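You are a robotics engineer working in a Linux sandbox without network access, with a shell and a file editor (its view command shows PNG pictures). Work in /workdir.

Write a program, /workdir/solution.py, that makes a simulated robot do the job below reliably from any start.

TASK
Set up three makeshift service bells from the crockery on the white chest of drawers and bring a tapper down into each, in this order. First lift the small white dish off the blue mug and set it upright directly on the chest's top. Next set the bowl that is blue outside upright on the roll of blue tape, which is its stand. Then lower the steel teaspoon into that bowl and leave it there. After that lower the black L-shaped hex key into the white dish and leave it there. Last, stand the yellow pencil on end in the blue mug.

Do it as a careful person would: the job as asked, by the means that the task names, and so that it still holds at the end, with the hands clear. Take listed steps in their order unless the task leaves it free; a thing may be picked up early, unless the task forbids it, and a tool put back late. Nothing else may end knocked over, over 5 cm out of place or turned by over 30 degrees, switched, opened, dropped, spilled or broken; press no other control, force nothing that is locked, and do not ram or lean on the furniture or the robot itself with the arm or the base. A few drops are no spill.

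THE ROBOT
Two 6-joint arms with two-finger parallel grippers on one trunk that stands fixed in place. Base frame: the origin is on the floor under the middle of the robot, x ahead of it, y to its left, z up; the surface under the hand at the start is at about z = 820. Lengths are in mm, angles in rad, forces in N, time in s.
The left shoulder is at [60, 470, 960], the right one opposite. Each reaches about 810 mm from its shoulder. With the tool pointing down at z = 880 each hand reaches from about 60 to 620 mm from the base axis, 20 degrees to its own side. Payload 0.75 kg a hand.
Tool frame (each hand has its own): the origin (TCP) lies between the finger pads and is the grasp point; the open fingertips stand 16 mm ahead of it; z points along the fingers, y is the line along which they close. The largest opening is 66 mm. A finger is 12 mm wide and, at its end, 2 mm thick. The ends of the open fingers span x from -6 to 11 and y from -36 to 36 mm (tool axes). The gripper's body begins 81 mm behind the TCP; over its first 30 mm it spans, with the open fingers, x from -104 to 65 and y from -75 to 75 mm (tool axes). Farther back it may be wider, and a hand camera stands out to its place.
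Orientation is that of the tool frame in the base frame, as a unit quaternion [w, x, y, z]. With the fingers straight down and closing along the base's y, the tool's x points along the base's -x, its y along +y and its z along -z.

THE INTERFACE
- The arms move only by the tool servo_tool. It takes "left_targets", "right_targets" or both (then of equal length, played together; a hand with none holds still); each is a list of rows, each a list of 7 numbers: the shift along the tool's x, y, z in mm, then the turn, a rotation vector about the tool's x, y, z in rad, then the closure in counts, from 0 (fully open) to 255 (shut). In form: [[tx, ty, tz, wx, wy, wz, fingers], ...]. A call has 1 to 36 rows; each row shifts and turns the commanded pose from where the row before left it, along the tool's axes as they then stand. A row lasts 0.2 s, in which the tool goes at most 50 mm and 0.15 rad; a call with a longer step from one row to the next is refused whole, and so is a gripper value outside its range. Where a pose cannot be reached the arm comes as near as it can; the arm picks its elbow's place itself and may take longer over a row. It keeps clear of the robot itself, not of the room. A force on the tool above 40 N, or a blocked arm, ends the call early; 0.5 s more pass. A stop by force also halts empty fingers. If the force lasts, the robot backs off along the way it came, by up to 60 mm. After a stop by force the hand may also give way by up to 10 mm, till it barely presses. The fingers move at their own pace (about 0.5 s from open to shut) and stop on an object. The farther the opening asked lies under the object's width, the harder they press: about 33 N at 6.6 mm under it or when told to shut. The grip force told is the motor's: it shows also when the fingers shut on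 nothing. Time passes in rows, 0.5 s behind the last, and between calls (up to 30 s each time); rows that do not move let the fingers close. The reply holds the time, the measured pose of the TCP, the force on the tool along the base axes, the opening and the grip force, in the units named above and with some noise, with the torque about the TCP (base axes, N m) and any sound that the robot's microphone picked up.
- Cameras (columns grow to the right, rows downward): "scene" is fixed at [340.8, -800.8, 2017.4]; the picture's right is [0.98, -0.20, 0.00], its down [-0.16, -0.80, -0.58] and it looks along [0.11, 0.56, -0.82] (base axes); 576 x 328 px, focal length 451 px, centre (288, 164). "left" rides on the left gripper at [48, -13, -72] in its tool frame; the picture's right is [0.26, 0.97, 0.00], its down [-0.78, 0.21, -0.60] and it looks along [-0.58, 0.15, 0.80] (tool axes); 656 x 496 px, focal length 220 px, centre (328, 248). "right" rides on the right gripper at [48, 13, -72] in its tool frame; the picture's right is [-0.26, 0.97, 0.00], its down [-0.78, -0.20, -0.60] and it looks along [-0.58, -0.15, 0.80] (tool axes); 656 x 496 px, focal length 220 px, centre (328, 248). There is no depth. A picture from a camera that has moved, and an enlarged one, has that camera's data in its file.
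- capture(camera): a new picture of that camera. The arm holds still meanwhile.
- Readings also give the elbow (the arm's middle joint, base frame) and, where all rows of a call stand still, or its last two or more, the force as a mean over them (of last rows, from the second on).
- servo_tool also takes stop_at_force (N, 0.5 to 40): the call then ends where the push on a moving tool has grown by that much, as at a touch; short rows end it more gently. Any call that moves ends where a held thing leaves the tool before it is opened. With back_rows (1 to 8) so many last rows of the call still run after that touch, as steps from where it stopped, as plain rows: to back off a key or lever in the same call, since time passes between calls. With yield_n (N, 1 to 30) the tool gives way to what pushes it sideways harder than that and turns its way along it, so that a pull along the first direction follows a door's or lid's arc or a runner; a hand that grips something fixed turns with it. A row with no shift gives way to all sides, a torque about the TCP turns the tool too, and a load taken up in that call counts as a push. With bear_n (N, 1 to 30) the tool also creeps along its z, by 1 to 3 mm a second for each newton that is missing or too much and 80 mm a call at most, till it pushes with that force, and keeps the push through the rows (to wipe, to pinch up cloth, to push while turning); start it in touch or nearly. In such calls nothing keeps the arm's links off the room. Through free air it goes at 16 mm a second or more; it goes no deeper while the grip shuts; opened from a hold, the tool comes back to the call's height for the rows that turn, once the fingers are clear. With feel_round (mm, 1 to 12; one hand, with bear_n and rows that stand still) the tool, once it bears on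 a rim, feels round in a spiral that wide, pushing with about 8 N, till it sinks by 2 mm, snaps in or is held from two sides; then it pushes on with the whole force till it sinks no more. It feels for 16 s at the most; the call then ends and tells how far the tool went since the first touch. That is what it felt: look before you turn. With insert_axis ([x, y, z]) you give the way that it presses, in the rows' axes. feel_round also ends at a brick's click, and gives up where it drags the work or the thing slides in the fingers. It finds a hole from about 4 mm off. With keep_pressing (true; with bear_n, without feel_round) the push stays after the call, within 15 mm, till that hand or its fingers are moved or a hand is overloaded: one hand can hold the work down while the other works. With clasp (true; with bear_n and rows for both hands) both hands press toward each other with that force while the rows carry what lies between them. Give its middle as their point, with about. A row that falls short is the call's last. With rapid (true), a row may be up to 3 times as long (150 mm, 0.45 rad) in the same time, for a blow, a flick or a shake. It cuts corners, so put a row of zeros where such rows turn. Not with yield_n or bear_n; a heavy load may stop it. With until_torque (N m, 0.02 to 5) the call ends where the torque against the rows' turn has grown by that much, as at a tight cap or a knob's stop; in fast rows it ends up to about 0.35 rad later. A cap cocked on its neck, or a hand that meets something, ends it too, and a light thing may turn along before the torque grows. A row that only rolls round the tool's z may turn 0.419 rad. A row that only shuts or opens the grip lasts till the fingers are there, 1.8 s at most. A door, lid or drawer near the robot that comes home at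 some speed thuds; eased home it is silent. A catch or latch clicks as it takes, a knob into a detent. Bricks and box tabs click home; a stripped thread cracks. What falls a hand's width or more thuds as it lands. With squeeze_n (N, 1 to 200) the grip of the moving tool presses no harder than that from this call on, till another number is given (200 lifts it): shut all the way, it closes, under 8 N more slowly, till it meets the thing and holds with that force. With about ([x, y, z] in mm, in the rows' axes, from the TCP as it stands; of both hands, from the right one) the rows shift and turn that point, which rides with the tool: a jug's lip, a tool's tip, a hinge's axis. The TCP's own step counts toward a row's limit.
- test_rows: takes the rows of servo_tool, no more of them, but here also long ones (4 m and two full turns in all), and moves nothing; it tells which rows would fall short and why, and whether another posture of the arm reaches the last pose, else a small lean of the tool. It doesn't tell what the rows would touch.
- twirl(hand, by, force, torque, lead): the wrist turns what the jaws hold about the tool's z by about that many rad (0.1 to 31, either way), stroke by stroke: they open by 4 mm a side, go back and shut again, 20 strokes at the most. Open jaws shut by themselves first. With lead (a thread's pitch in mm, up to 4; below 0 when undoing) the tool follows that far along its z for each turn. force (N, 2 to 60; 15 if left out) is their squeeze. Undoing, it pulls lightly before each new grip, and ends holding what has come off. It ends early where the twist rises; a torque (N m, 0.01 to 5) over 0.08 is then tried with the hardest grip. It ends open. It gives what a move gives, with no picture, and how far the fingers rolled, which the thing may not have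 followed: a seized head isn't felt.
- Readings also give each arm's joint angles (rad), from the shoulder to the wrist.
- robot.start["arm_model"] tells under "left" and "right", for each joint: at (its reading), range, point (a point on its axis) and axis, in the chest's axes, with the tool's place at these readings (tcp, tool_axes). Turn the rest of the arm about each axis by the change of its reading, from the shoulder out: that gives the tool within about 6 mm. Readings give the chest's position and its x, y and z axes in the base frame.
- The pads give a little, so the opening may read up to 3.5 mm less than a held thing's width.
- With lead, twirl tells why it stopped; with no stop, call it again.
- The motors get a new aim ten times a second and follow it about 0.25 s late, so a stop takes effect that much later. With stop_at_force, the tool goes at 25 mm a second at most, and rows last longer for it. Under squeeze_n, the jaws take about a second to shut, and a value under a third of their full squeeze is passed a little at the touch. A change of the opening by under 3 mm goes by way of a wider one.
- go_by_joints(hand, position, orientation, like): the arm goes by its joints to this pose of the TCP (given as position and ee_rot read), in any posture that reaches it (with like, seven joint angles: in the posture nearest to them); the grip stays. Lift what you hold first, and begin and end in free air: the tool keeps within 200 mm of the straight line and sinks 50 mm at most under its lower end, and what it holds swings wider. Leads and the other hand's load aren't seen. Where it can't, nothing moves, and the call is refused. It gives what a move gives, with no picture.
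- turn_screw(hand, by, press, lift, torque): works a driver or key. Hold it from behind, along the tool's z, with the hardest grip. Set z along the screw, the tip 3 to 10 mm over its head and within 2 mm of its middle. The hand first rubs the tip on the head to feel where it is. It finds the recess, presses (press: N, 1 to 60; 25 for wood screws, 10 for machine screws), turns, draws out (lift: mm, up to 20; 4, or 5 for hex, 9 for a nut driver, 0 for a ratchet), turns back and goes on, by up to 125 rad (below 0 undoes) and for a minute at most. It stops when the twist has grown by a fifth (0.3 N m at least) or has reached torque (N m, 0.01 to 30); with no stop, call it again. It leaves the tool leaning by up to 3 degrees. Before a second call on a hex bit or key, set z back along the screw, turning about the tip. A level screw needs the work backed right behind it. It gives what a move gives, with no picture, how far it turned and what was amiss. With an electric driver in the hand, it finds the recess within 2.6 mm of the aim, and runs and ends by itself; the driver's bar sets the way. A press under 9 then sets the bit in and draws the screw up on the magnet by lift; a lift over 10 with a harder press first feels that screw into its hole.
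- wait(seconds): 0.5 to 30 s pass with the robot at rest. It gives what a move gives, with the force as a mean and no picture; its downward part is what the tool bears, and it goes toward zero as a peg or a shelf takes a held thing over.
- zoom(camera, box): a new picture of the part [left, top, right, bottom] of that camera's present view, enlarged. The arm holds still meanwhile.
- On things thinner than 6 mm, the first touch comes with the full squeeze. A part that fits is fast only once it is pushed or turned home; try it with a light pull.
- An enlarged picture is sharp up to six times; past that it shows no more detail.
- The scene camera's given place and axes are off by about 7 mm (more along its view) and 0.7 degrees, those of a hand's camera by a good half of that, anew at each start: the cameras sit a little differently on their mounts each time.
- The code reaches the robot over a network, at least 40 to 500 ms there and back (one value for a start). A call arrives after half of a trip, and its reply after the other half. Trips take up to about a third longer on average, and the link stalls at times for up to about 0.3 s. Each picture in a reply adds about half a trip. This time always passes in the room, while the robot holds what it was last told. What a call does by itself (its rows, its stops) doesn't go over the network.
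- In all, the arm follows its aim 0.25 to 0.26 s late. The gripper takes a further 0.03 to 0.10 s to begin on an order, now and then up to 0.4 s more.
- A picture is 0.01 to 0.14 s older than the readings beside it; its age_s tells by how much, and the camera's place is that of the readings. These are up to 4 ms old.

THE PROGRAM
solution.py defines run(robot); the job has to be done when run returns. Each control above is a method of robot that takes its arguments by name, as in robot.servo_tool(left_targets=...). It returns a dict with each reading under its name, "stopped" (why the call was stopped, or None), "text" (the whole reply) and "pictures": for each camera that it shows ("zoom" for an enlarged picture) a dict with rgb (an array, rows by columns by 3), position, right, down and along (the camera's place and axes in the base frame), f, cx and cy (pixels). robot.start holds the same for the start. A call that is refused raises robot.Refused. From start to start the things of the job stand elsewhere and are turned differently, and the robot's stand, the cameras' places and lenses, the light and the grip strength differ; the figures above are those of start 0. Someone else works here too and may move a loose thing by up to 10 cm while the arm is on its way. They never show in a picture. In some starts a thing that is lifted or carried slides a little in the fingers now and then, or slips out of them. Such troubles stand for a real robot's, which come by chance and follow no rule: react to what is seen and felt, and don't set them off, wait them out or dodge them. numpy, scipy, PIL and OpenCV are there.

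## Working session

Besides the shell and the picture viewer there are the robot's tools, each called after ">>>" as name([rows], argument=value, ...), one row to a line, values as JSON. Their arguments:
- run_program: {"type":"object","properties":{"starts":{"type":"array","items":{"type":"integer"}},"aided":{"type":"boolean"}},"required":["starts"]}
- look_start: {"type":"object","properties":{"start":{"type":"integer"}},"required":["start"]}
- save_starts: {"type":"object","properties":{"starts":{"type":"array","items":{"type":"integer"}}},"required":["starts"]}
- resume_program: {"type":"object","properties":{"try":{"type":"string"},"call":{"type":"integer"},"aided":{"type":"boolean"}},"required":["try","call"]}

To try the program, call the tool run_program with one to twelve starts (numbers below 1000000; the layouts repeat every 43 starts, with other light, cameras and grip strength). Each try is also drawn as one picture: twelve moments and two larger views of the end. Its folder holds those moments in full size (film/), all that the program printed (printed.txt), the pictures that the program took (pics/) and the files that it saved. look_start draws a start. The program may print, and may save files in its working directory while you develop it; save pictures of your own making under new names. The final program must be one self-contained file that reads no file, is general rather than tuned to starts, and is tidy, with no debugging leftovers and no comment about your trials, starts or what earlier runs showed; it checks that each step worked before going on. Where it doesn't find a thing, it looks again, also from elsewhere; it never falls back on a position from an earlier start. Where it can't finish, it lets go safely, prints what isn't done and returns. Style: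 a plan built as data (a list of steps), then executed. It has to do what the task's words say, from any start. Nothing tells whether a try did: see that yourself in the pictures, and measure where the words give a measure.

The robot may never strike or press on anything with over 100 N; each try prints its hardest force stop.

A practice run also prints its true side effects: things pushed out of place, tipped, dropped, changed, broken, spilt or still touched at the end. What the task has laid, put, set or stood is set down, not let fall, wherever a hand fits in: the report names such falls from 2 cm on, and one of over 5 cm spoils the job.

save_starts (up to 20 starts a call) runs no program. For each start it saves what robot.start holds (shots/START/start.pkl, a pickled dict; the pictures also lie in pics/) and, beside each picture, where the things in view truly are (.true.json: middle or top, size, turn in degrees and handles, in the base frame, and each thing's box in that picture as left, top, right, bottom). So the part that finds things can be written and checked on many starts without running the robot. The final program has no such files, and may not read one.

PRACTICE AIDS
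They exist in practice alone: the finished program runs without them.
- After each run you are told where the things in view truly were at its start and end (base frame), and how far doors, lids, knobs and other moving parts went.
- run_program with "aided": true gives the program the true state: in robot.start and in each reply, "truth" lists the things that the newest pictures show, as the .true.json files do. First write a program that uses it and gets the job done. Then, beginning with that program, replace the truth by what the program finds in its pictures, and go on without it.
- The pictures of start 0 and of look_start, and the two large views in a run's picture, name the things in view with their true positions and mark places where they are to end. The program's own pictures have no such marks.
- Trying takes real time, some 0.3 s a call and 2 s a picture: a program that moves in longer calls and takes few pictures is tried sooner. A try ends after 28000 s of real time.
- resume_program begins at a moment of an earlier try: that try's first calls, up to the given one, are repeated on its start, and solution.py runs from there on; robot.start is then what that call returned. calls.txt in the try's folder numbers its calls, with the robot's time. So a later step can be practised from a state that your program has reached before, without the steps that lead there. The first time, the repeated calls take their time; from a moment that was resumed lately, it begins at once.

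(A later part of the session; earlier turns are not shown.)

```bash
cd /workdir; cat parts/p3_vision.py
```

```text
# ---------------------------------------------------------------- seeing

def ramp(value, low, high):
    return np.clip((value - low) / (high - low), 0, 1)


def sample(image, pixels, outside=0.0):
    """The image at an array of pixel positions."""
    flat = pixels.reshape(-1, 2).astype(np.float32)
    padded = np.zeros((len(flat) // 1024 + 1, 1024, 2), np.float32)
    padded.reshape(-1, 2)[:len(flat)] = flat
    values = cv2.remap(image, padded, None, cv2.INTER_LINEAR, borderValue=outside)
    return values.reshape(-1)[:len(flat)].reshape(pixels.shape[:-1])


def camera_pose(picture):
    pose = shift(picture["position"])
    axes = np.column_stack([picture["right"], picture["down"], picture["along"]])
    pose[:3, :3] = Rotation.from_matrix(axes).as_matrix()
    return pose


class View:
    """A picture with its camera. `open` is 0 where the picture tells nothing, as behind the fingers."""

    def __init__(self, picture, pose, top):
        self.rgb = picture["rgb"]
        self.pose, self.f = pose, picture["f"]
        self.centre = np.array([picture["cx"], picture["cy"]]) - 0.5
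        self.open = np.zeros(self.rgb.shape[:2], np.float32)
        self.open[2:-2, 2:-2] = 1
        image = cv2.GaussianBlur(self.rgb.astype(np.float32), (0, 0), 0.8)
        image /= self.white(top)
        self.red = image[..., 0] - image[..., 1] - abs(image[..., 1] - image[..., 2]) / 2
        self.channels = (image @ np.float32([0.4, 0.45, 0.15]), image[..., 2] - image[..., 0])
        self.colours = {}

    @property
    def eye(self):
        return self.pose[:3, 3]

    def project(self, points):
        local = (points - self.eye) @ self.pose[:3, :3]
        pixels = self.centre + self.f * local[..., :2] / np.maximum(local[..., 2:], 1.0)
        return np.where(local[..., 2:] > 5, np.clip(pixels, -20000, 20000), -20000)

    def white(self, top):
        """The colour of the chest's top in this light."""
        grid = np.array(list(product(np.linspace(-1, 1, 30), np.linspace(-1, 1, 60), [0])))
        pixels = self.project(place(top, grid * [*HALF_TOP, 0]))
        column, row = pixels[sample(self.open, pixels) > 0.5].astype(int).T
        colours = (self.rgb[row, column] if len(row) > 50 else self.rgb[::8, ::8]).reshape(-1, 3).astype(np.float32)
        brightness = colours.sum(1)
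        return np.maximum(np.median(colours[brightness >= 0.75 * np.percentile(brightness, 85)], 0), 20)

    def colour(self, name):
        """How well each pixel fits the name, from 0 to 1."""
        if name not in self.colours:
            light, blue = self.channels
            if name.startswith("not "):
                fit = 1 - self.colour(name[4:])
            elif name == "blue":
                fit = ramp(blue / (light + 0.15), 0.2, 0.4)
            elif name == "yellow":
                fit = ramp(-blue / (light + 0.15), 0.3, 0.5)
            elif name == "pink":
                fit = ramp(self.red / (light + 0.15), 0.04, 0.14)
            elif name == "black":
                fit = ramp(-light, -0.62, -0.42) * ramp(-abs(blue), -0.16, -0.1)
            elif name == "pale":
                fit = ramp(light, 0.45, 0.6) * ramp(-abs(blue), -0.28, -0.18)
            else:
                size = min(int(46 * self.f / max(self.eye[2] - TOP, 60)) | 1, 151)
                ground = cv2.medianBlur(np.clip(light * 150, 1, 255).astype(np.uint8), size) / np.float32(150)
                contrast = cv2.GaussianBlur(abs(light / ground - 1), (0, 0), 1)
                fit = ramp(contrast, 0.04, 0.13) * ramp(-abs(blue), -0.2, -0.12) * ramp(light, 0.15, 0.3)
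            self.colours[name] = fit.astype(np.float32)
        return self.colours[name]

    def cover(self, points, margin=0, mask=None):
        """Blanks the convex outline of the points in the mask, or else in `open`."""
        mask = self.open if mask is None else mask
        ahead = points[(points - self.eye) @ self.pose[:3, 2] > 6]
        if len(ahead) > 2:
            hull = cv2.convexHull(np.rint(self.project(ahead)).astype(np.int32))
            cv2.fillConvexPoly(mask, hull, 0)
            if margin:
                cv2.polylines(mask, [hull], True, 0, 2 * margin)

    def within(self, points):
        """A mask that is open inside the convex outline of the points alone."""
        outside = np.ones_like(self.open)
        self.cover(points, 0, outside)
        return 1 - outside

    def edges(self, shape, pose, mask):
        """The open part of a shape's outline: its rows in the base frame, its pixels and their normals."""
        rows = shape.outline(place(inverse(pose), self.eye)[0])
        rows[:, :3], rows[:, 3:6] = place(pose, rows[:, :3]), rows[:, 3:6] @ pose[:3, :3].T
        pixels = self.project(rows[:, :3])
        seen = sample(mask, pixels) > 0.9
        return rows[seen], pixels[seen], unit(rows[seen, 3:6] @ self.pose[:3, :2]), seen.sum() / max(len(seen), 1)

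    def steps(self, rows, pixels, normals, reach, mask):
        """For each point of an outline, the strength of its kind of edge at each pixel across it."""
        across = pixels[:, None] + np.arange(-reach - 1, reach + 2)[:, None] * normals[:, None]
        aside = normals[:, None, ::-1] * [1, -1]
        light, blue = (sum(sample(channel, across + k * aside) for k in (-1, 0, 1)) / 3 for channel in self.channels)
        profile = np.where(rows[:, 6:7] == LIGHT, light, blue)
        step = (profile[:, 2:] - profile[:, :-2]) / 2
        step = np.where(rows[:, 7:8] == 0, abs(step), step * rows[:, 7:8])
        clear = sample(mask, across) > 0.9
        return np.maximum(step, 0) * (clear[:, 2:] & clear[:, :-2])

    def colour_score(self, shape, pose, offsets, mask):
        """How well the probes fit at the pose, shifted by each offset: that of the worst kind of probe."""
        scores = []
        for name, points in shape.probes(place(inverse(pose), self.eye)[0]):
            pixels = self.project(place(pose, points) + offsets[:, None])
            seen = sample(mask, pixels)
            scores.append(((sample(self.colour(name), pixels) * seen).sum(1) + 0.6) / (seen.sum(1) + 1))
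        return np.min(scores, 0)


@dataclass
class Sighting:
    pose: np.ndarray
    support: float = 0.0        # share of the open outline that lies on edges
    share: float = 0.0          # share of the outline that is open
    colour: float = 0.0
    doubt: np.ndarray = None    # covariance of the pose

    @property
    def quality(self):
        return self.support * min(1.0, self.colour / 0.75) * min(1.0, self.share / 0.25)


def fit(view, shape, pose, doubt, reach, mask=None, seed=0):
    """Moves the shape, as far as the covariance `doubt` lets it, till its outline lies on the picture's edges.

    Within a wide reach (in pixels) poses are drawn at random; a narrow one is settled by least squares.
    """
    mask = view.open if mask is None else mask
    random, prior, expected = np.random.default_rng(seed), np.linalg.inv(doubt), pose
    for reach in [r for r in (reach, reach * 2 // 3, reach // 3) if r > 4] + [4, 3, 2, 2]:
        rows, pixels, normals, share = view.edges(shape, pose, mask)
        if len(rows) < 8:
            return Sighting(expected, doubt=doubt)
        steps = view.steps(rows, pixels, normals, reach, mask)
        local = (rows[:, :3] - view.eye) @ view.pose[:3, :3]
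        pull = np.column_stack([normals, -(normals * local[:, :2]).sum(1) / local[:, 2]])
        pull = view.f / local[:, 2:] * pull @ view.pose[:3, :3].T
        jacobian = np.column_stack([pull, np.cross(rows[:, :3] - pose[:3, 3], pull)])
        off, each, change = difference(pose, expected), np.arange(len(rows)), np.zeros(6)
        if reach > 4:
            scatter = np.linalg.inv(jacobian.T @ jacobian / len(rows) / (reach / 2.5) ** 2 + prior)
            scatter = np.linalg.cholesky(scatter + 1e-12 * np.eye(6))
            strength = np.pad(steps / (steps + 0.03), ((0, 0), (1, 1)))
            for scale in (1, 0.6, 0.35, 0.2, 0.1):
                blurred = cv2.GaussianBlur(strength, (0, 1), max(0.6, reach * scale / 8))
                draws = np.vstack([change, change + scale * random.standard_normal((1500, 6)) @ scatter.T])
                at = np.clip(np.rint(draws @ jacobian.T).astype(int) + reach + 1, 0, 2 * reach + 2)
                strain = ((draws + off) @ prior * (draws + off)).sum(1)
                change = draws[np.argmax(blurred[each, at].sum(1) - 0.15 * strain)]
        else:
            peak = np.clip(steps.argmax(1), 1, 2 * reach - 1)
            before, here, after = (steps[each, peak + k] for k in (-1, 0, 1))
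            found = (here > 0.007) & (here >= before) & (here >= after)
            miss = peak - reach + np.clip((before - after) / np.minimum(2 * (before - 2 * here + after), -1e-6), -1, 1)
            for _ in range(5):
                left = miss - jacobian @ change
                weights = found / (1 + (left / 0.8) ** 2)
                firmness = jacobian.T @ (jacobian * weights[:, None]) + prior
                change = np.linalg.solve(firmness, jacobian.T @ (weights * miss) - prior @ off)
        pose = nudged(pose, change)
    support = (found * ramp(-abs(left), -2.0, -1.0) * ramp(here, 0.004, 0.012)).mean()
    colour = view.colour_score(shape, pose, np.zeros((1, 3)), mask)[0] if shape.probes(view.eye) else 1.0
    return Sighting(pose, support, share, colour, np.linalg.inv(firmness))


def best_of(sightings):
    return max(sightings, key=lambda sighting: sighting.quality, default=Sighting(None))


def best_fit(view, shape, pose, doubt, reach, mask=None):
    return best_of(fit(view, shape, pose, doubt, reach, mask, seed) for seed in range(3))


def likely_poses(view, shape, bases, offsets, mask, count):
    """The best few of all base poses, each shifted by every offset, by their probes and outlines."""
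    middle, found = offsets.mean(0), []
    offsets = offsets - middle
    for base in bases:
        base = shift(middle) @ base
        colour = view.colour_score(shape, base, offsets, mask)
        hopeful, colour = offsets[colour > 0.45], colour[colour > 0.45]
        rows = shape.outline(place(inverse(base), view.eye)[0])[::2]
        points, normals = place(base, rows[:, :3]), rows[:, 3:6] @ base[:3, :3].T
        for start in range(0, len(hopeful), 4000):
            at = points + hopeful[start:start + 4000, None]
            span = np.maximum(np.linalg.norm(at - view.eye, axis=-1, keepdims=True) * 1.3 / view.f, 1.5)
            outer, inner = view.project(at + span * normals), view.project(at - span * normals)
            step = np.zeros(at.shape[:2])
            for number, channel in enumerate(view.channels):
                k = rows[:, 6] == number
                step[:, k] = sample(channel, outer[:, k]) - sample(channel, inner[:, k])
            step = np.maximum(np.where(rows[:, 7] == 0, abs(step), step * rows[:, 7]), 0)
            seen = sample(mask, outer) * sample(mask, inner)
            edge = (step / (step + 0.05) * seen).sum(1) / np.maximum(seen.sum(1), 0.55 * len(rows))
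            score = edge * colour[start:start + 4000]
            found += [(score[i], shift(hopeful[start + i]) @ base) for i in np.argsort(-score)[:40]]
    best = []
    for _, pose in sorted(found, key=lambda entry: -entry[0]):
        if all(apart(pose, other) > 8 or np.abs(pose - other)[:3, :3].max() > 0.25 for other in best):
            best.append(pose)
            if len(best) == count:
                break
    return best


def level_grid(middle, half, step):
    x, y = np.meshgrid(*(np.arange(-h, h + step / 2, step) for h in half))
    return np.column_stack([x.ravel(), y.ravel(), np.zeros(x.size)]) + [middle[0], middle[1], 0]


def search(view, shape, bases, offsets, doubt, mask=None, count=4):
    """The best sighting of the shape at any of the base poses, shifted by any of the offsets."""
    mask = view.open if mask is None else mask
    if isinstance(shape, Slim):
        name, points = shape.probes(view.eye)[0]
        spots = offsets + [0, 0, bases[0][2, 3] + points[:, 2].mean()]
        pixels = view.project(spots)
        offsets = offsets[sample(cv2.dilate(view.colour(name) * mask, np.ones((3, 3))), pixels) > 0.5]
        bases = [base @ shift(-points.mean(0) * [1, 1, 0]) for base in bases]
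    poses = likely_poses(view, shape, bases, offsets, mask, count) if len(offsets) else []
    return best_of(fit(view, shape, pose, doubt, 6, mask) for pose in poses)


def joined(wide, tiles):
    """One large picture from a camera's whole view and enlarged parts of it."""
    f = max(tile["f"] for tile in tiles)
    centre = np.array([wide["cx"], wide["cy"]]) * f / wide["f"]
    size = (2 * centre).astype(int)
    canvas = np.zeros((size[1], size[0], 3), np.uint8)
    for picture in [wide] + tiles:
        scale = f / picture["f"]
        origin = centre - 0.5 - scale * (np.array([picture["cx"], picture["cy"]]) - 0.5)
        warp = np.column_stack([scale * np.eye(2), origin])
        part = cv2.warpAffine(picture["rgb"], warp, size, flags=cv2.INTER_CUBIC, borderMode=cv2.BORDER_REPLICATE)
        inside = cv2.warpAffine(np.ones(picture["rgb"].shape[:2], np.uint8), warp, size, flags=cv2.INTER_NEAREST) > 0
        if picture is not wide:
            gain = canvas[inside].mean(0) / part[inside].mean(0)
            part = np.clip(part * gain.astype(np.float32), 0, 255).astype(np.uint8)
        canvas[inside | (picture is wide)] = part[inside | (picture is wide)]
    return {"rgb": canvas, "f": f, "cx": centre[0], "cy": centre[1]}
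```

```bash
cd /workdir; cat parts/p4_arm.py parts/p5_map.py
```

```text
# ---------------------------------------------------------------- the arms

LINKS = (305.9, 300.0, 200.0)           # shoulder to elbow, to wrist, to TCP
FINGERTIP = np.array([4.3, 0.0, 16.0])  # middle of the fingertips in the tool frame
WIDEST = 66.0
JOINT_RANGES = np.array([(-3, -1.2, 0.25, -3, 0.1, -3), (3, 1.39, 3, 3, 2.16, 3)])
STILL = np.array([0.03, 0.07, 0.07, 0.05, 0.05, 0.05]) * DEG    # a joint that near its goal is left alone
PLAY = spread(*np.array([0.4, 0.6, 0.6, 2.5, 1.2, 3.0]) * DEG, 4, 4, 3)     # of the joints, and the map's offset


class Setback(Exception):
    """Something went otherwise than planned; the step begins anew with a look at the chest."""


def finger_span(z):
    """A finger's section at the height z in the tool frame: from x, to x, and from y, to y beyond half the gap."""
    back = 15.0 - z
    return -0.5 - 0.34 * back, 9.3 + 0.2 * back, 0.09 * back, 2 + 0.42 * back


def finger_balls(gap):
    balls = []
    for z in (13.5, 8, 0, -11, -25, -42, -62):
        x0, x1, y0, y1 = finger_span(z)
        radius = max(2.0, (y1 - y0) / 2)
        balls += [(x, way * (gap + y0 + y1) / 2, z, radius)
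                  for x in np.linspace(x0 + radius, x1 - radius, 3) for way in (1, -1)]
    return np.array(balls)


def body_balls(side):
    rail = [(0, y, -102, 24) for y in np.linspace(-54, 54, 5)]
    spine = [(x, 0, -105, 27) for x in np.linspace(-80, 40, 6)]
    wrist = [(0, 0, z, 44) for z in (-135, -165, -200)]
    return np.array(rail + spine + wrist + [(54, -13 * side, -86, 24)], float)


def place_balls(pose, balls):
    centres = place(pose, balls[:, :3])
    return np.concatenate([centres, np.broadcast_to(balls[:, 3:], centres.shape[:-1] + (1,))], -1)


class Fingers:
    """The edges of the open fingers that the hand's own camera sees, in the tool frame."""

    def outline(self, eye):
        rows = []
        for way in (1, -1):
            a, b, c, d = np.array([(9.3, 33, 15.5), (-0.45, 32.55, 14.5), (-21.9, 38.2, -48.1),
                                   (18.6, 50.9, -28.7)]) * [1, way, 1]
            rows += [line_edge(eye, p, q, (p + q) / 2 - inside, LIGHT, 1, count)
                     for p, q, inside, count in ((a, b, d, 6), (b, c, d, 16), (a, d, c, 16))]
        return np.vstack(rows)

    def probes(self, eye):
        return []


class Arm:
    """One arm. Its poses are true ones on the map; `play` is what lies between them and the readings."""

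    def __init__(self, robot, hand):
        self.robot, self.hand = robot, hand
        self.side = 1 if hand == "left" else -1
        self.shoulder = np.array([60.0, 470.0 * self.side, 960.0])
        self.body = body_balls(self.side)
        self.home = shift(75, 219 * self.side, 1040) @ turn("z", -1.3 * self.side) @ turn("y", np.pi - 0.1)
        self.play, self.doubt = np.zeros(9), PLAY.copy()
        self.counts = 0
        self.load = None        # the shape in the fingers and its pose in the tool frame
        w, x, y, z = robot.start[f"{hand}_ee_rot"]
        read = shift(robot.start[f"{hand}_position"])
        read[:3, :3] = Rotation.from_quat([x, y, z, w]).as_matrix()
        self.zeros = self.solve(read) - self.joint_readings(robot.start)
        self.take_reading(robot.start)
        self.aim = self.looked_from = self.angles
        self.bias = np.zeros(6)  # lead of the aim over each joint in the middle of its dead band
        self.mount = inverse(self.chain(self.angles)[-1]) @ camera_pose(robot.start["pictures"][hand])
        self.calibrated = False

    # The linkage

    def chain(self, angles):
        """The frames of the six joints and of the tool."""
        frames = [shift(self.shoulder)]
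        for axis, length, angle in zip("zyyzyz", (0, 0, *LINKS[:2], 0, 0), np.moveaxis(angles, -1, 0)):
            frames.append(frames[-1] @ shift(0, 0, length) @ turn(axis, angle))
        return frames[1:] + [frames[-1] @ shift(0, 0, LINKS[2])]

    def wrist(self, pose):
        return pose[..., :3, 3] - LINKS[2] * pose[..., :3, 2] - self.shoulder

    def solve(self, pose):
        """The joint angles for a pose (or several), with the elbow up."""
        x, y, z = np.moveaxis(self.wrist(pose), -1, 0)
        upper, fore = LINKS[:2]
        elbow = np.arccos(np.clip((x * x + y * y + z * z - upper ** 2 - fore ** 2) / (2 * upper * fore), -1, 1))
        heading = np.arctan2(y, x)
        reach = np.arctan2(np.hypot(x, y), z) - np.arctan2(fore * np.sin(elbow), upper + fore * np.cos(elbow))
        rest = turn("y", -reach - elbow) @ turn("z", -heading) @ pose
        return np.stack([heading, reach, elbow, np.arctan2(rest[..., 1, 2], rest[..., 0, 2]), lean(rest),
                         np.arctan2(rest[..., 2, 1], -rest[..., 2, 0])], -1)

    def leverage(self, pose):
        """What a load costs the shoulder: the level distances of the wrist and of the TCP from it, added up."""
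        return np.linalg.norm(self.wrist(pose)[..., :2], axis=-1) + apart(pose, shift(self.shoulder))

    def strain(self, pose, leverage=np.inf, slack=0):
        """How hard a pose is for the arm: 0 at ease, and without bounds near a limit or a straight wrist."""
        _, reach, elbow, twist, bend, roll = np.moveaxis(self.solve(pose), -1, 0)
        parts = np.array([ramp(np.linalg.norm(self.wrist(pose), axis=-1) - slack, 530, 592),
                          ramp(self.leverage(pose) - leverage - 2 * slack, -110, 25),
                          ramp(reach, 1.25, 1.39), ramp(elbow, 2.4, 2.8), ramp(abs(twist), 1.2, 2.5),
                          ramp(-bend, -0.6, -0.22), ramp(bend, 1.95, 2.15), ramp(abs(roll), 2.6, 2.95)])
        return np.where(parts.max(0) < 1, (parts ** 3 + 2 * parts ** 16).sum(0), np.inf)

    def raised(self, pose, height):
        """The pose lifted, and drawn toward the shoulder where the arm would be too short for it."""
        wrist = self.wrist(pose)
        longest = np.maximum(np.linalg.norm(wrist, axis=-1), 566)
        level = np.sqrt(np.maximum(longest ** 2 - (wrist[..., 2] + height) ** 2, 1))
        excess = np.maximum(1 - level / np.hypot(wrist[..., 0], wrist[..., 1]), 0)
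        return shift(-excess * wrist[..., 0], -excess * wrist[..., 1], height) @ pose

    def links(self, pose):
        """Balls along the forearm and the upper arm."""
        frames = self.chain(self.solve(pose))
        return np.concatenate([place_balls(frames[k], np.array([(0, 0, z, 42.0) for z in range(100, 301, 50)]))
                               for k in (1, 2)], -2)

    # Readings

    def joint_readings(self, reply):
        """The readings of the six joints that move, with the same sense of turn for both arms."""
        return np.delete(reply[f"{self.hand}_joint angles"], 2) * [-self.side, 1, 1, -self.side, 1, -self.side]

    def take_reading(self, reply):
        self.angles, self.gap = self.zeros + self.joint_readings(reply), reply[f"{self.hand}_finger_gap"]

    @property
    def pose(self):
        return shift(self.play[6:]) @ self.chain(self.angles + self.play[:6])[-1]

    @property
    def held(self):
        return self.pose @ self.load[1]

    def angles_for(self, pose):
        return self.solve(shift(-self.play[6:]) @ pose) - self.play[:6]

    def sensitivity(self):
        """How the tool's pose changes with the play."""
        *joints, tool = self.chain(self.angles + self.play[:6])
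        axes = [frame[:3, "xyz".index(axis)] for frame, axis in zip(joints, "zyyzyz")]
        columns = [np.r_[np.cross(axis, tool[:3, 3] - frame[:3, 3]), axis] for frame, axis in zip(joints, axes)]
        return np.column_stack(columns + [np.eye(6, 3)])

    # Moves

    def play_rows(self, rows):
        """Tells whether the rows ran to their end."""
        for start in range(0, len(rows), 36):
            reply = self.robot.servo_tool(**{f"{self.hand}_targets": rows[start:start + 36]})
            self.take_reading(reply)
            short = "out of reach" in reply["text"]
            if reply["stopped"]:
                note("STOP", reply["stopped"][:90], np.linalg.norm(self.wrist(self.pose)))
                self.aim, self.bias = self.angles, np.zeros(6)
            elif short:
                note("SHORT", reply["text"].split("out of reach")[1][:150])
                self.aim = self.angles + self.bias
            if self.load and (self.gap < 0.6 or "left the tool" in (reply["stopped"] or "")):
                name, self.load = self.load[0].name, None
                raise Setback(f"the {name} has slipped from the fingers")
            if reply["stopped"] or short:
                return False
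        return True

    def sticking(self, angles):
        """Half the dead band that friction gives each joint; the shoulder's grows with the reach."""
        reach = np.hypot(*self.wrist(self.chain(angles)[-1])[:2])
        return np.array([0.1, np.interp(reach, (330, 540), (0.55, 1.1)), 0.28, 0.08, 0.08, 0.08]) * DEG

    def run_to(self, goal, pace):
        """Takes the joints straight to these angles, at most `pace` mm a row. Tells whether nothing stopped them.

        Each joint's aim keeps to that edge of its dead band where it moves toward the goal.
        Of shoulder and elbow, one that stays is drawn the same way as the other.
        """
        start, goal = self.angles, np.clip(goal, *JOINT_RANGES)
        way = np.sign(goal - start) * (abs(goal - start) > STILL)
        way[1:3] = way[1] or 0.6 * way[2], way[2] or (2.5 if way[1] < 0 else 0.6) * way[1]
        first, last = (angles + self.bias + way * self.sticking(angles) for angles in (start, goal))
        aims = [self.aim]
        for aim, most in ((first, 40), (last, pace)):
            line = self.chain(np.linspace(aims[-1], aim, 9))[-1]
            steps = np.array([difference(b, a) for a, b in zip(line, line[1:])]) * [1, 1, 1, 280, 280, 280]
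            longest = np.linalg.norm(steps.reshape(-1, 3), axis=1).max()
            aims += list(np.linspace(aims[-1], aim, int(8 * longest / most) + 2)[1:])
        line = self.chain(np.array(aims))[-1]
        rows = [[*difference(inverse(a) @ b, np.eye(4)).tolist(), self.counts] for a, b in zip(line, line[1:])]
        self.aim = last
        if not self.play_rows(rows + [[0] * 6 + [self.counts]]):
            return False
        lead, moved, half = self.aim - self.angles, self.angles - start, self.sticking(self.angles)
        self.bias = np.where(moved * np.sign(way) > 4 * STILL, lead - np.sign(way) * half,
                             np.clip(self.bias, lead - half, lead + half))
        return True

    def legs(self, pose):
        """The joint angles by which a move to the pose goes.

        Where the arm is nearly straight, the friction of a shoulder and an elbow that turn opposite ways reads
        as an overload. There they take turns, and the one that lifts the hand goes first.
        """
        start, goal = self.angles, self.angles_for(pose)
        change = goal - start
        bent = 1.05 if self.load and self.load[0] is BOWL else 0.8
        if change[1] * change[2] > 0 or abs(change[1]) < STILL[1]:
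            return [goal]
        further = np.linalg.norm(self.wrist(pose)) - np.linalg.norm(self.wrist(self.pose))
        if abs(further) < 1:
            goal = self.angles_for(shift(-further * unit(self.wrist(pose))) @ pose)
            goal[2] = start[2]
        if abs(further) < 1 or min(start[2], goal[2]) > bent:
            return [goal]
        border = start + change * np.clip((bent - start[2]) / change[2], 0, 1)
        first, last = (start, border) if change[2] > 0 else (border, goal)
        stairs = np.linspace(first, last, 2 + (int(abs(last - first)[1] / 0.09) if self.load else 0))
        points = [start, first]
        for a, b in zip(stairs, stairs[1:]):
            middle = self.chain((a + b) / 2)
            wrist = self.chain(np.r_[(a[0] + b[0]) / 2, np.minimum(a, b)[1:]])[3]
            points += [self.solve(shift(wrist[:3, 3] - middle[3][:3, 3]) @ middle[-1]), b]
        points.append(goal)
        return [q for before, q in zip(points, points[1:]) if not np.allclose(before, q)]

    def move(self, pose, pace):
        """Goes to the pose by the joints. Friction alone can stop the arm, so a stopped move is taken up again."""
        for share in (1, 0.6, 0.4):
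            legs, before = self.legs(pose), None
            for goal in legs:
                if before is not None:
                    goal = np.where(abs(goal - before) < 1e-6, self.angles, goal)
                if not self.run_to(goal, pace * share):
                    break
                before = goal
            else:
                return
        raise Setback(f"the {self.hand} arm is held up")

    def travel(self, poses):
        for pose in poses:
            self.move(pose, 20.0 if self.load else 35.0)

    def slide(self, pose):
        """Takes the hand along the top to the pose, in short steps that each aim at the pose's height."""
        for _ in range(int(apart(pose, self.pose) / 6) + 1):
            left = (pose - self.pose)[:3, 3] * [1, 1, 0]
            if np.linalg.norm(left) > 5:
                self.run_to(self.angles_for(shift(-left * max(1 - 10 / np.linalg.norm(left), 0)) @ pose), 12.0)

    def miss(self, pose):
        change = difference(pose, self.pose)
        return np.linalg.norm(change[:3]) + 40 * np.linalg.norm(change[3:])

    def settle(self, pose, within, tries):
        for _ in range(tries):
            if self.miss(pose) > within:
                self.move(pose, 12.0)

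    def over(self, pose):
        return self.pose[2, 3] - pose[2, 3]

    def descend(self, pose, height):
        """Comes down to this height over the pose in ever shorter steps. Tells whether the way was free."""
        lefts = [self.over(pose) - height]
        while lefts[-1] > 1.2:
            if len(lefts) > 3 and lefts[-4] - lefts[-1] < min(lefts[-1], 10) / 2 or len(lefts) > 15:
                return lefts[-1] < 4
            self.move(self.raised(pose, height + max(lefts[-1] - 25, 0.3 * lefts[-1] - 1.5, 0)), 12.0)
            lefts.append(self.over(pose) - height)
        note("descend", np.array(lefts), difference(self.pose, self.raised(pose, height)) * [1, 1, 1, 57, 57, 57])
        return True

    def touch_down(self, pose, below):
        """Creeps down toward the pose and at most so far below it, till something bears the hand."""
        heights, biases = [self.over(pose)], [self.bias]
        while heights[-1] > 1 - below:
            goal = self.angles_for(self.raised(pose, heights[-1] - 2.5))
            goal[1:3] = np.maximum(goal, self.angles)[1:3]
            stopped = not self.run_to(goal, 12.0)
            heights.append(self.over(pose))
            biases.append(self.bias)
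            if stopped or len(heights) > 3 and heights[-4] - heights[-1] < 2.5:
                note("touch", np.array(heights))
                self.bias = biases[max(len(biases) - 4, 0)]
                self.run_to(self.angles + 2 * STILL * [0, 1, 1, 0, 0, 0], 12.0)
                return
        note("no touch", np.array(heights))

    def open(self, gap):
        self.counts = int(np.clip(255 * (1 - gap / WIDEST), 0, 255))
        if abs(self.gap - gap) > 2:
            self.play_rows([[0] * 6 + [self.counts]] * 3)

    def shut(self):
        self.counts = 255
        self.play_rows([[0] * 6 + [255]] * 7)

    # The hand's camera

    def view(self, top):
        picture = self.robot.capture(camera=self.hand)["pictures"][self.hand]
        view = View(picture, self.pose @ self.mount, top)
        if not self.calibrated and self.gap > WIDEST - 2:
            seen = fit(view, Fingers(), self.pose, spread(4, 4, 4, 0.005, 0.005, 0.005), 24)
            if seen.support > 0.6:
                self.mount, self.calibrated = inverse(seen.pose) @ view.pose, True
                view.pose = self.pose @ self.mount
        for way in (1, -1):
            corners = [(x, way * (self.gap / 2 + y), z) for z in np.linspace(16, -75, 20)
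                       for x in finger_span(z)[:2] for y in finger_span(z)[2:]]
            knuckle = [(26, way * (self.gap / 2 + y), z) for y in (8, 30) for z in (-45, -60)]
            view.cover(place(self.pose, corners + knuckle), 4)
        return view

    def locate(self, view, landmarks):
        """Corrects the play, and with it the view's pose, by where the landmarks' edges lie in the view."""
        self.doubt += PLAY * min(0.5, 0.01 + 0.25 * np.sum((self.angles - self.looked_from) ** 2))
        self.looked_from = self.angles
        jacobian, pivot = self.sensitivity(), shift(self.pose[:3, 3])
        doubt = jacobian @ self.doubt @ jacobian.T
        reach = int(np.clip(700 * np.sqrt(np.trace(doubt[3:, 3:])), 9, 36))
        seen = best_fit(view, Edges(landmarks, pivot), pivot, doubt, reach)
        if seen.support > 0.45:
            gain = self.doubt @ jacobian.T @ np.linalg.inv(doubt)
            self.play -= gain @ difference(seen.pose, pivot)
            self.doubt -= gain @ (doubt - seen.doubt) @ gain.T
            view.pose = self.pose @ self.mount
        note("locate", "%.2f" % seen.support, self.play[:6] / DEG, self.play[6:])


# ---------------------------------------------------------------- the map

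class Table:
    """The chest's top and the pose of each thing on it."""

    def __init__(self, top, things=(), failed=()):
        self.top, self.things = top, dict(things)
        self.failed = list(failed)  # tool poses of grasps that came to nothing

    def changed(self, shape, pose):
        return Table(self.top, {**self.things, shape: pose}, self.failed)

    def margin(self, points):
        """How far points lie inside the edge of the top."""
        return (HALF_TOP - abs(place(inverse(self.top), points)[..., :2])).min(-1)

    def clearance(self, balls, without=(), floor=True):
        """The least gap, up to 40 mm, that each set of balls leaves to the things, the top and the walls."""
        centres, radii = balls[..., :3], balls[..., 3]
        gaps = np.minimum((self.top[:2, 3] + HALF_TOP + 10 - centres[..., :2]).min(-1) - radii, 40.0)
        if floor:
            gaps = np.minimum(gaps, centres[..., 2] - TOP - radii)
        for shape, pose in self.things.items():
            if shape not in without:
                local = place(inverse(pose), centres)
                near = (np.hypot(local[..., 0], local[..., 1]) - radii < shape.radius + 40) & \
                       (local[..., 2] - radii < shape.height + 40)
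                gaps[near] = np.minimum(gaps[near], shape.distance(local[near]) - radii[near])
        return gaps.min(-1)

    def overlap(self, shape, other):
        """Whether the map has two things in the same place."""
        if shape not in self.things or other not in self.things:
            return False
        return other.distance(place(inverse(self.things[other]) @ self.things[shape], shape.balls[:, :3])).min() < -3

    def hemmed(self, shape):
        """Whether the shape lies on the top and can't be lifted without grazing another thing."""
        balls = place_balls(shift(0, 0, [20, 45, 70]) @ self.things[shape], shape.balls)
        return self.rests_on(shape, CHEST) and self.clearance(balls, (shape,)).min() < 2

    def rests_on(self, shape, support):
        """Whether the shape lies on or in the support; crockery has to be upright for that."""
        pose = self.things.get(shape)
        if pose is None or isinstance(shape, Round) and lean(pose) > 5 * DEG:
            return False
        if support is CHEST:
            return pose[2, 3] < TOP + 6
        at = self.things.get(support)
        return at is not None and pose[2, 3] > at[2, 3] + 10 and apart(pose, at) < (12 if shape is BOWL else 60)

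    def bare(self, view, shape):
        """Where the view is open and shows no other round thing; for the spoon, also nothing beyond the top."""
        mask = view.open.copy()
        for other, pose in self.things.items():
            if other is not shape and isinstance(other, Round):
                view.cover(place(pose, other.hull), 3, mask)
        if shape is SPOON:
            mask *= view.within(place(self.top, level_grid((0, 0), HALF_TOP - 3, 6)))
        return mask

    def mask(self, view, shape, pose):
        """Where the view is open and no other thing stands before the shape."""
        if not isinstance(shape, Round) and pose[2, 3] < TOP + 10:
            return self.bare(view, shape)
        mask, eye = view.open.copy(), shift(view.eye)
        for other, at in self.things.items():
            if other is not shape and isinstance(other, Round):
                hull, stacked = place(at, other.hull), apart(at, pose) < other.radius
                if at[2, 3] > pose[2, 3] if stacked else apart(at, eye) < apart(pose, eye):
                    view.cover(hull, 3, mask)
                elif stacked and isinstance(shape, Slim):
                    wall = hull[(hull - at[:3, 3]) @ ((view.eye - at[:3, 3]) * [1, 1, 0]) > 0]
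                    mask *= np.maximum(1 - view.within(wall), view.within(hull[-24:]))
        return mask

    def landmarks(self, view):
        return np.vstack([view.edges(shape, pose, self.mask(view, shape, pose))[0]
                          for shape, pose in {CHEST: self.top, **self.things}.items()
                          if shape is CHEST or doubt_about(pose) is LYING])
```

```bash
cd /workdir; cat parts/p6_plan.py parts/p7_steps.py
```

```text
# ---------------------------------------------------------------- planning

def lying(shape, pose):
    """The frame in which the shape's grasps are given; a slim thing's has z up, whichever face is up."""
    return pose if isinstance(shape, Round) else shift(pose[:3, 3]) @ turn("z", np.arctan2(pose[1, 0], pose[0, 0]))


def grasps(shape):
    """Tool poses that grip the shape, and what speaks against each."""
    if isinstance(shape, Round):
        rows = [(heading, side, *grip) for heading, side, grip in product(range(0, 360, 15), (1, -1), shape.grips)]
        heading, side, radius, height, flare, tilt = np.array(rows).T
        skew = 0.3 * side * (shape.height - height) * np.tan(tilt * DEG) / shape.radius
        wall = turn("z", heading * DEG) @ shift(radius, 0, height) @ turn("z", skew) @ turn("y", flare * DEG)
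        poses = wall @ turn("z", side * np.pi / 2) @ turn("y", np.pi + tilt * DEG)
        return poses @ shift(-FINGERTIP), (tilt / 45) ** 2 + (tilt / 42) ** 8
    along, side, tilt = np.array(list(product(shape.holds, (0, np.pi), shape.tilts))).T
    poses = shift(along, 0, 5 * abs(np.sin(tilt * DEG))) @ turn("z", side) @ turn("y", np.pi + tilt * DEG)
    return poses @ shift(-FINGERTIP), (tilt / 45) ** 2


def crowding(gap):
    return np.where(gap > 3, ((30 - np.minimum(gap, 30)) / 20) ** 3, np.inf)


def hand_gap(table, arm, poses, opening, gripped=()):
    """The least gap that the arm leaves at each pose; the fingers may touch the top and what is gripped."""
    body = np.concatenate([place_balls(poses, arm.body), arm.links(poses)], -2)
    fingers = place_balls(poses, finger_balls(opening))
    return np.minimum(table.clearance(body, gripped[:1]) - 3, table.clearance(fingers, gripped, floor=not gripped) + 6)


def shaft_gap(table, arm, poses, opening, shape, heights=(0, 30, 70)):
    """The least gap that the arm leaves on its way straight down to each pose, where it grips the shape."""
    return np.min([hand_gap(table, arm, arm.raised(poses, height), opening, (shape,)) for height in heights], 0)


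def slides(table, arm, shape, poses):
    """For each grasp, the pose to which the hand draws the shape along the top till it can lift it, and the cost."""
    excess = np.maximum(arm.leverage(poses) - shape.leverage, 0)
    if not excess.any():
        return poses, excess
    inward = -unit(arm.wrist(poses) * [1, 1, 0])
    ways = np.array([inward @ turn("z", angle)[:3, :3] * excess[:, None] / 2 / np.cos(angle) for angle in (0, 0.7, -0.7)])
    ends = shift(ways) @ poses
    room = table.clearance(place_balls(shift(ways) @ table.things[shape], shape.balls), (shape,), floor=False)
    costs = crowding(np.minimum(room, hand_gap(table, arm, ends, shape.opening, (shape,))))
    costs = np.where(excess > 0, costs + np.linalg.norm(ways, axis=-1) / 40, 0)
    return ends[costs.argmin(0), np.arange(len(poses))], costs.min(0)


def pick_costs(table, arm, shape, poses):
    costs = arm.strain(poses)
    able = np.isfinite(costs)
    ends, sliding = slides(table, arm, shape, poses[able])
    costs[able] += crowding(shaft_gap(table, arm, poses[able], shape.opening, shape)) + sliding
    costs[able] += arm.strain(arm.raised(ends, 60), shape.leverage + 20) / 4
    return costs


def best_release(table, arm, shape, holds, hold_costs, goal, slack=0):
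    """The cheapest pair of a hold (the shape's pose in the tool frame) and one of the goal's poses."""
    poses = goal.poses[:, None] @ inverse(holds)
    costs = hold_costs + goal.costs[:, None] + arm.strain(poses, shape.leverage, slack)
    costs += arm.strain(arm.raised(poses, goal.approach)) / 4 + ramp(np.pi - lean(poses), 45 * DEG, 95 * DEG)
    costs[poses[..., 2, 3] < goal.lowest] = np.inf
    order, best = np.argsort(costs, axis=None), (np.inf, None, None)
    for batch in np.split(order, np.arange(100, len(order), 100)):
        batch = batch[costs.flat[batch] < best[0]]
        if not len(batch):
            break
        gaps = shaft_gap(table, arm, poses.reshape(-1, 4, 4)[batch], shape.opening, shape)
        totals = costs.flat[batch] + crowding(gaps)
        if totals.min() < best[0]:
            best = (totals.min(), *np.unravel_index(batch[totals.argmin()], costs.shape))
    return best


@dataclass
class Goal:
    poses: np.ndarray       # where the thing may be let go
    costs: np.ndarray
    approach: float = 30.0  # height from which it is lowered
    lowest: float = TOP     # of the TCP


@dataclass
class Move:
    cost: float
    arm: Arm = None
    grasp: np.ndarray = None    # the tool's pose
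    end: np.ndarray = None      # the thing's pose
    spot: np.ndarray = None     # the place on the top, if it is set down there


HEADINGS = turn("z", np.arange(24) * 15 * DEG)


def on_top(table, shape, spot):
    """The poses in which the shape lies free on the top at the spot."""
    poses = (shift(spot) @ HEADINGS[:, None] @ shape.faces).reshape(-1, 4, 4)
    balls = place_balls(poses, shape.balls)
    room = table.clearance(balls, (shape,), floor=False)
    margin = table.margin(balls[..., :3]).min(1)
    return Goal(poses, crowding(room - 4) + crowding(margin + 5) / 2)


def pitched(rows):
    """Poses of a thing in the frame of its support, good at any heading, from rows of (pitch in degrees, x, y, z)."""
    pitch, x, y, z = np.array(list(rows), float).T
    return shift(x, y, z) @ turn("y", pitch * DEG)


def into(table, step):
    """The poses in which a step's thing rests on or in its support."""
    seats = (pitched(step.seats) @ step.thing.faces[:, None]).reshape(-1, 4, 4)
    poses = (shift(table.things[step.support][:3, 3]) @ HEADINGS[:, None] @ seats).reshape(-1, 4, 4)
    return Goal(poses, np.resize(list(step.seats.values()), len(poses)), step.approach,
                table.things[step.support][2, 3] + step.lowest)


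def picks(table, arm, shape):
    """The grasps that the arm can make, as tool poses, and their costs."""
    poses, costs = grasps(shape)
    poses = lying(shape, table.things[shape]) @ poses
    costs = costs + pick_costs(table, arm, shape, poses)
    for failed in table.failed:
        costs += 0.8 * (apart(poses, failed) < 30) * (abs(poses - failed)[:, :3, :3].max((1, 2)) < 0.35)
    return poses[np.isfinite(costs)], costs[np.isfinite(costs)]


def direct_move(table, arms, shape, goal, options=None):
    best = Move(np.inf)
    for arm in arms:
        poses, costs = options[arm] if options else picks(table, arm, shape)
        if len(poses) and costs.min() < best.cost:
            holds = inverse(poses) @ table.things[shape]
            cost, end, grasp = best_release(table, arm, shape, holds, costs, goal)
            if cost < best.cost:
                best = Move(cost, arm, poses[grasp], goal.poses[end])
    return best


def free_spots(table, shape, arms, needs):
    """Places on the top with room for the shape, roomy ones first and those in reach of the arms, as each is needed."""
    radius = shape.radius if isinstance(shape, Round) else 20
    spots = level_grid(table.top[:3, 3], HALF_TOP, 10) + TOP * UP
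    spots = spots[table.margin(spots) > radius + 3]
    columns = spots[:, None] + np.array([3, 20, 45, 65])[:, None] * UP
    room = np.min([other.distance(place(inverse(pose), columns)).min(1) - radius
                   for other, pose in table.things.items() if other is not shape], 0)
    costs = crowding(room - 4) + ramp(-room, -70, -30) / 2 + ramp(-table.margin(spots), -shape.radius - 25, -radius)
    for arm, need in zip(arms, needs):
        costs += 4 * need * np.maximum((apart(shift(spots), shift(arm.shoulder)) - 540) / 260, 0) ** 2
    while np.isfinite(costs.min()):
        spot = spots[costs.argmin()]
        costs[abs(spots - spot).max(1) < 35] = np.inf
        yield spot


def moves_to_top(table, arms, shape, sharing):
    """Moves that set the shape on the top. With `sharing` at 1, both arms should reach it there alike."""
    options = {arm: picks(table, arm, shape) for arm in arms}
    least = [options[arm][1].min(initial=np.inf) for arm in arms]
    if np.isfinite(min(least)):
        for spot in islice(free_spots(table, shape, arms, [1 if cost == min(least) else sharing for cost in least]), 30):
            move = direct_move(table, arms, shape, on_top(table, shape, spot), options)
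            if move.arm:
                move.spot = spot
                yield move


RELAY = 1.5     # the cost of setting a thing down in between


def next_move(table, arms, step):
    """The move that does the step, or the first of two where the thing has to change hands or be gripped anew."""
    goal = into(table, step)
    best = direct_move(table, arms, step.thing, goal)
    if best.cost > RELAY:
        for count, first in enumerate(moves_to_top(table, arms, step.thing, 1)):
            if first.cost + RELAY < best.cost:
                first.cost += RELAY + direct_move(table.changed(step.thing, first.end), arms, step.thing, goal).cost
                best = min(best, first, key=lambda move: move.cost)
            if best.cost < RELAY + count / 2:
                break
    return best


def with_later_steps(table, arms, move, step, later):
    """The cost of a move and of the later steps as they would follow it."""
    table, cost = table.changed(step.thing, move.end), move.cost
    for step in later:
        if step.thing in table.things and step.support in table.things:
            cost += min(next_move(table, arms, step).cost, 30)
            table = table.changed(step.thing, into(table, step).poses[0])
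    return cost


def choose_move(table, arms, step, later):
    if step.support is not CHEST:
        return next_move(table, arms, step)
    moves = islice(moves_to_top(table, arms, step.thing, 0.25), 10)
    return min(moves, key=lambda move: with_later_steps(table, arms, move, step, later), default=Move(np.inf))


def best_sweep(table, arms, shape):
    """A stroke of the shut fingers that pushes a hemmed-in slim thing into the open: the arm and its two poses."""
    frame, best = lying(shape, table.things[shape]), (np.inf, None, None, None)
    along, tilt, roll, spin = np.array(list(product((-0.75, -0.4, 0, 0.35), (-25, 0, 25), (0, 20, 35), range(4)))).T
    for arm, side in product(arms, (1, -1)):
        stroke = shift(60 * side * frame[:3, 1])
        firsts = frame @ shift(along * shape.radius, -13 * side, 0) @ turn("x", -side * roll * DEG)
        firsts = firsts @ turn("y", np.pi + tilt * DEG) @ turn("z", spin * np.pi / 2) @ shift(-FINGERTIP)
        way = np.array([firsts @ shift(0, 0, -back) for back in (0, 30, 60, 100)] + [stroke @ firsts])
        balls = place_balls(stroke @ table.things[shape], shape.balls)
        room = min(table.clearance(balls, (shape,), floor=False), table.margin(balls[:, :3]).min() - 20)
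        costs = arm.strain(way).max(0) + crowding(hand_gap(table, arm, way, 0, (shape,)).min(0)) + crowding(room)
        costs += along ** 2
        if costs.min() < best[0]:
            best = costs.min(), arm, way[0, costs.argmin()], way[-1, costs.argmin()]
    return best[1:]


def path_gap(table, arm, poses):
    """The least gap that the arm and its load leave on the way through the poses."""
    angles = arm.solve(np.array(poses))
    way = arm.chain(np.vstack([np.linspace(a, b, int(abs(b - a).max() / 0.04) + 2)
                               for a, b in zip(angles, angles[1:])]))[-1]
    if arm.load is None:
        return hand_gap(table, arm, way, arm.gap).min()
    shape, hold = arm.load
    return min(hand_gap(table, arm, way, arm.gap, (shape,)).min(),
               table.clearance(place_balls(way @ hold, shape.balls), (shape,)).min())


def aside(table, arm, eye, point):
    """A pose near the arm's own in which arm and load leave open the line of sight from the eye to the point."""
    shape, hold = arm.load
    poses = shift(np.vstack([around(radius, 25, 12) for radius in (90, 160)])) @ arm.pose
    balls = np.concatenate([place_balls(poses, arm.body), arm.links(poses), place_balls(poses @ hold, shape.balls)], -2)
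    gaps = (to_polyline(balls[..., :3], np.array([eye, point])) - balls[..., 3]).min(-1)
    costs = arm.strain(poses, shape.leverage) + 3 * abs(arm.solve(poses) - arm.angles).max(-1) - np.minimum(gaps, 70) / 10
    costs += crowding(np.array([path_gap(table, arm, [pose, pose]) for pose in poses]))
    return poses[costs.argmin()] if np.isfinite(costs.min()) else arm.pose


def route(table, arm, end):
    """Poses that lead to the end over the things, and no higher than that takes."""
    start = arm.pose
    ends_gap = min(path_gap(table, arm, [pose, pose]) for pose in (start, end))
    routes = []
    for height in np.arange(min(start[2, 3], end[2, 3]), TOP + 400, 20):
        poses = [arm.raised(pose, height - pose[2, 3]) for pose in (start, end) if height > pose[2, 3]] + [end]
        routes.append((min(path_gap(table, arm, [start] + poses), 28, ends_gap - 3), -height, poses))
        if routes[-1][0] == min(28, ends_gap - 3):
            break
    return max(routes, key=lambda entry: entry[:2])[2]




# ---------------------------------------------------------------- the plan

@dataclass
class Step:
    words: str
    thing: object
    support: object
    seats: dict = None      # where the thing may be let go (see `pitched`), each with what speaks against it
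    approach: float = 30.0  # height above the seat from which it is lowered
    lowest: float = 0.0     # least height of the TCP over the support's foot


PLAN = [
    Step("set the white dish upright on the chest's top", DISH, CHEST),
    Step("set the blue bowl upright on the roll of tape", BOWL, TAPE, {(0, 0, 0, 17): 0}, approach=35),
    Step("lower the teaspoon into the bowl", SPOON, BOWL,
         {(22, -16, 0, 45): 0.3, (30, -24, 0, 42): 0, (38, -28, 0, 47): 0.1, (45, -28, 0, 54): 0.4}, approach=75),
    Step("lower the hex key into the dish", KEY, DISH,
         {(15, -15, -15, 16.5): 0, (20, -18, -15, 19.5): 0.1, (26, -18, -15, 24): 0.5}, approach=45),
    Step("stand the pencil on end in the mug", PENCIL, MUG,
         {(90, 0, 0, 92): 0, (81, -6, 0, 91): 0.05, (72, -13, 0, 88): 0.4,
          (270, 0, 0, 92): 0, (261, -6, 0, 91): 0.05, (252, -13, 0, 88): 0.4}, approach=115, lowest=112),
]
```

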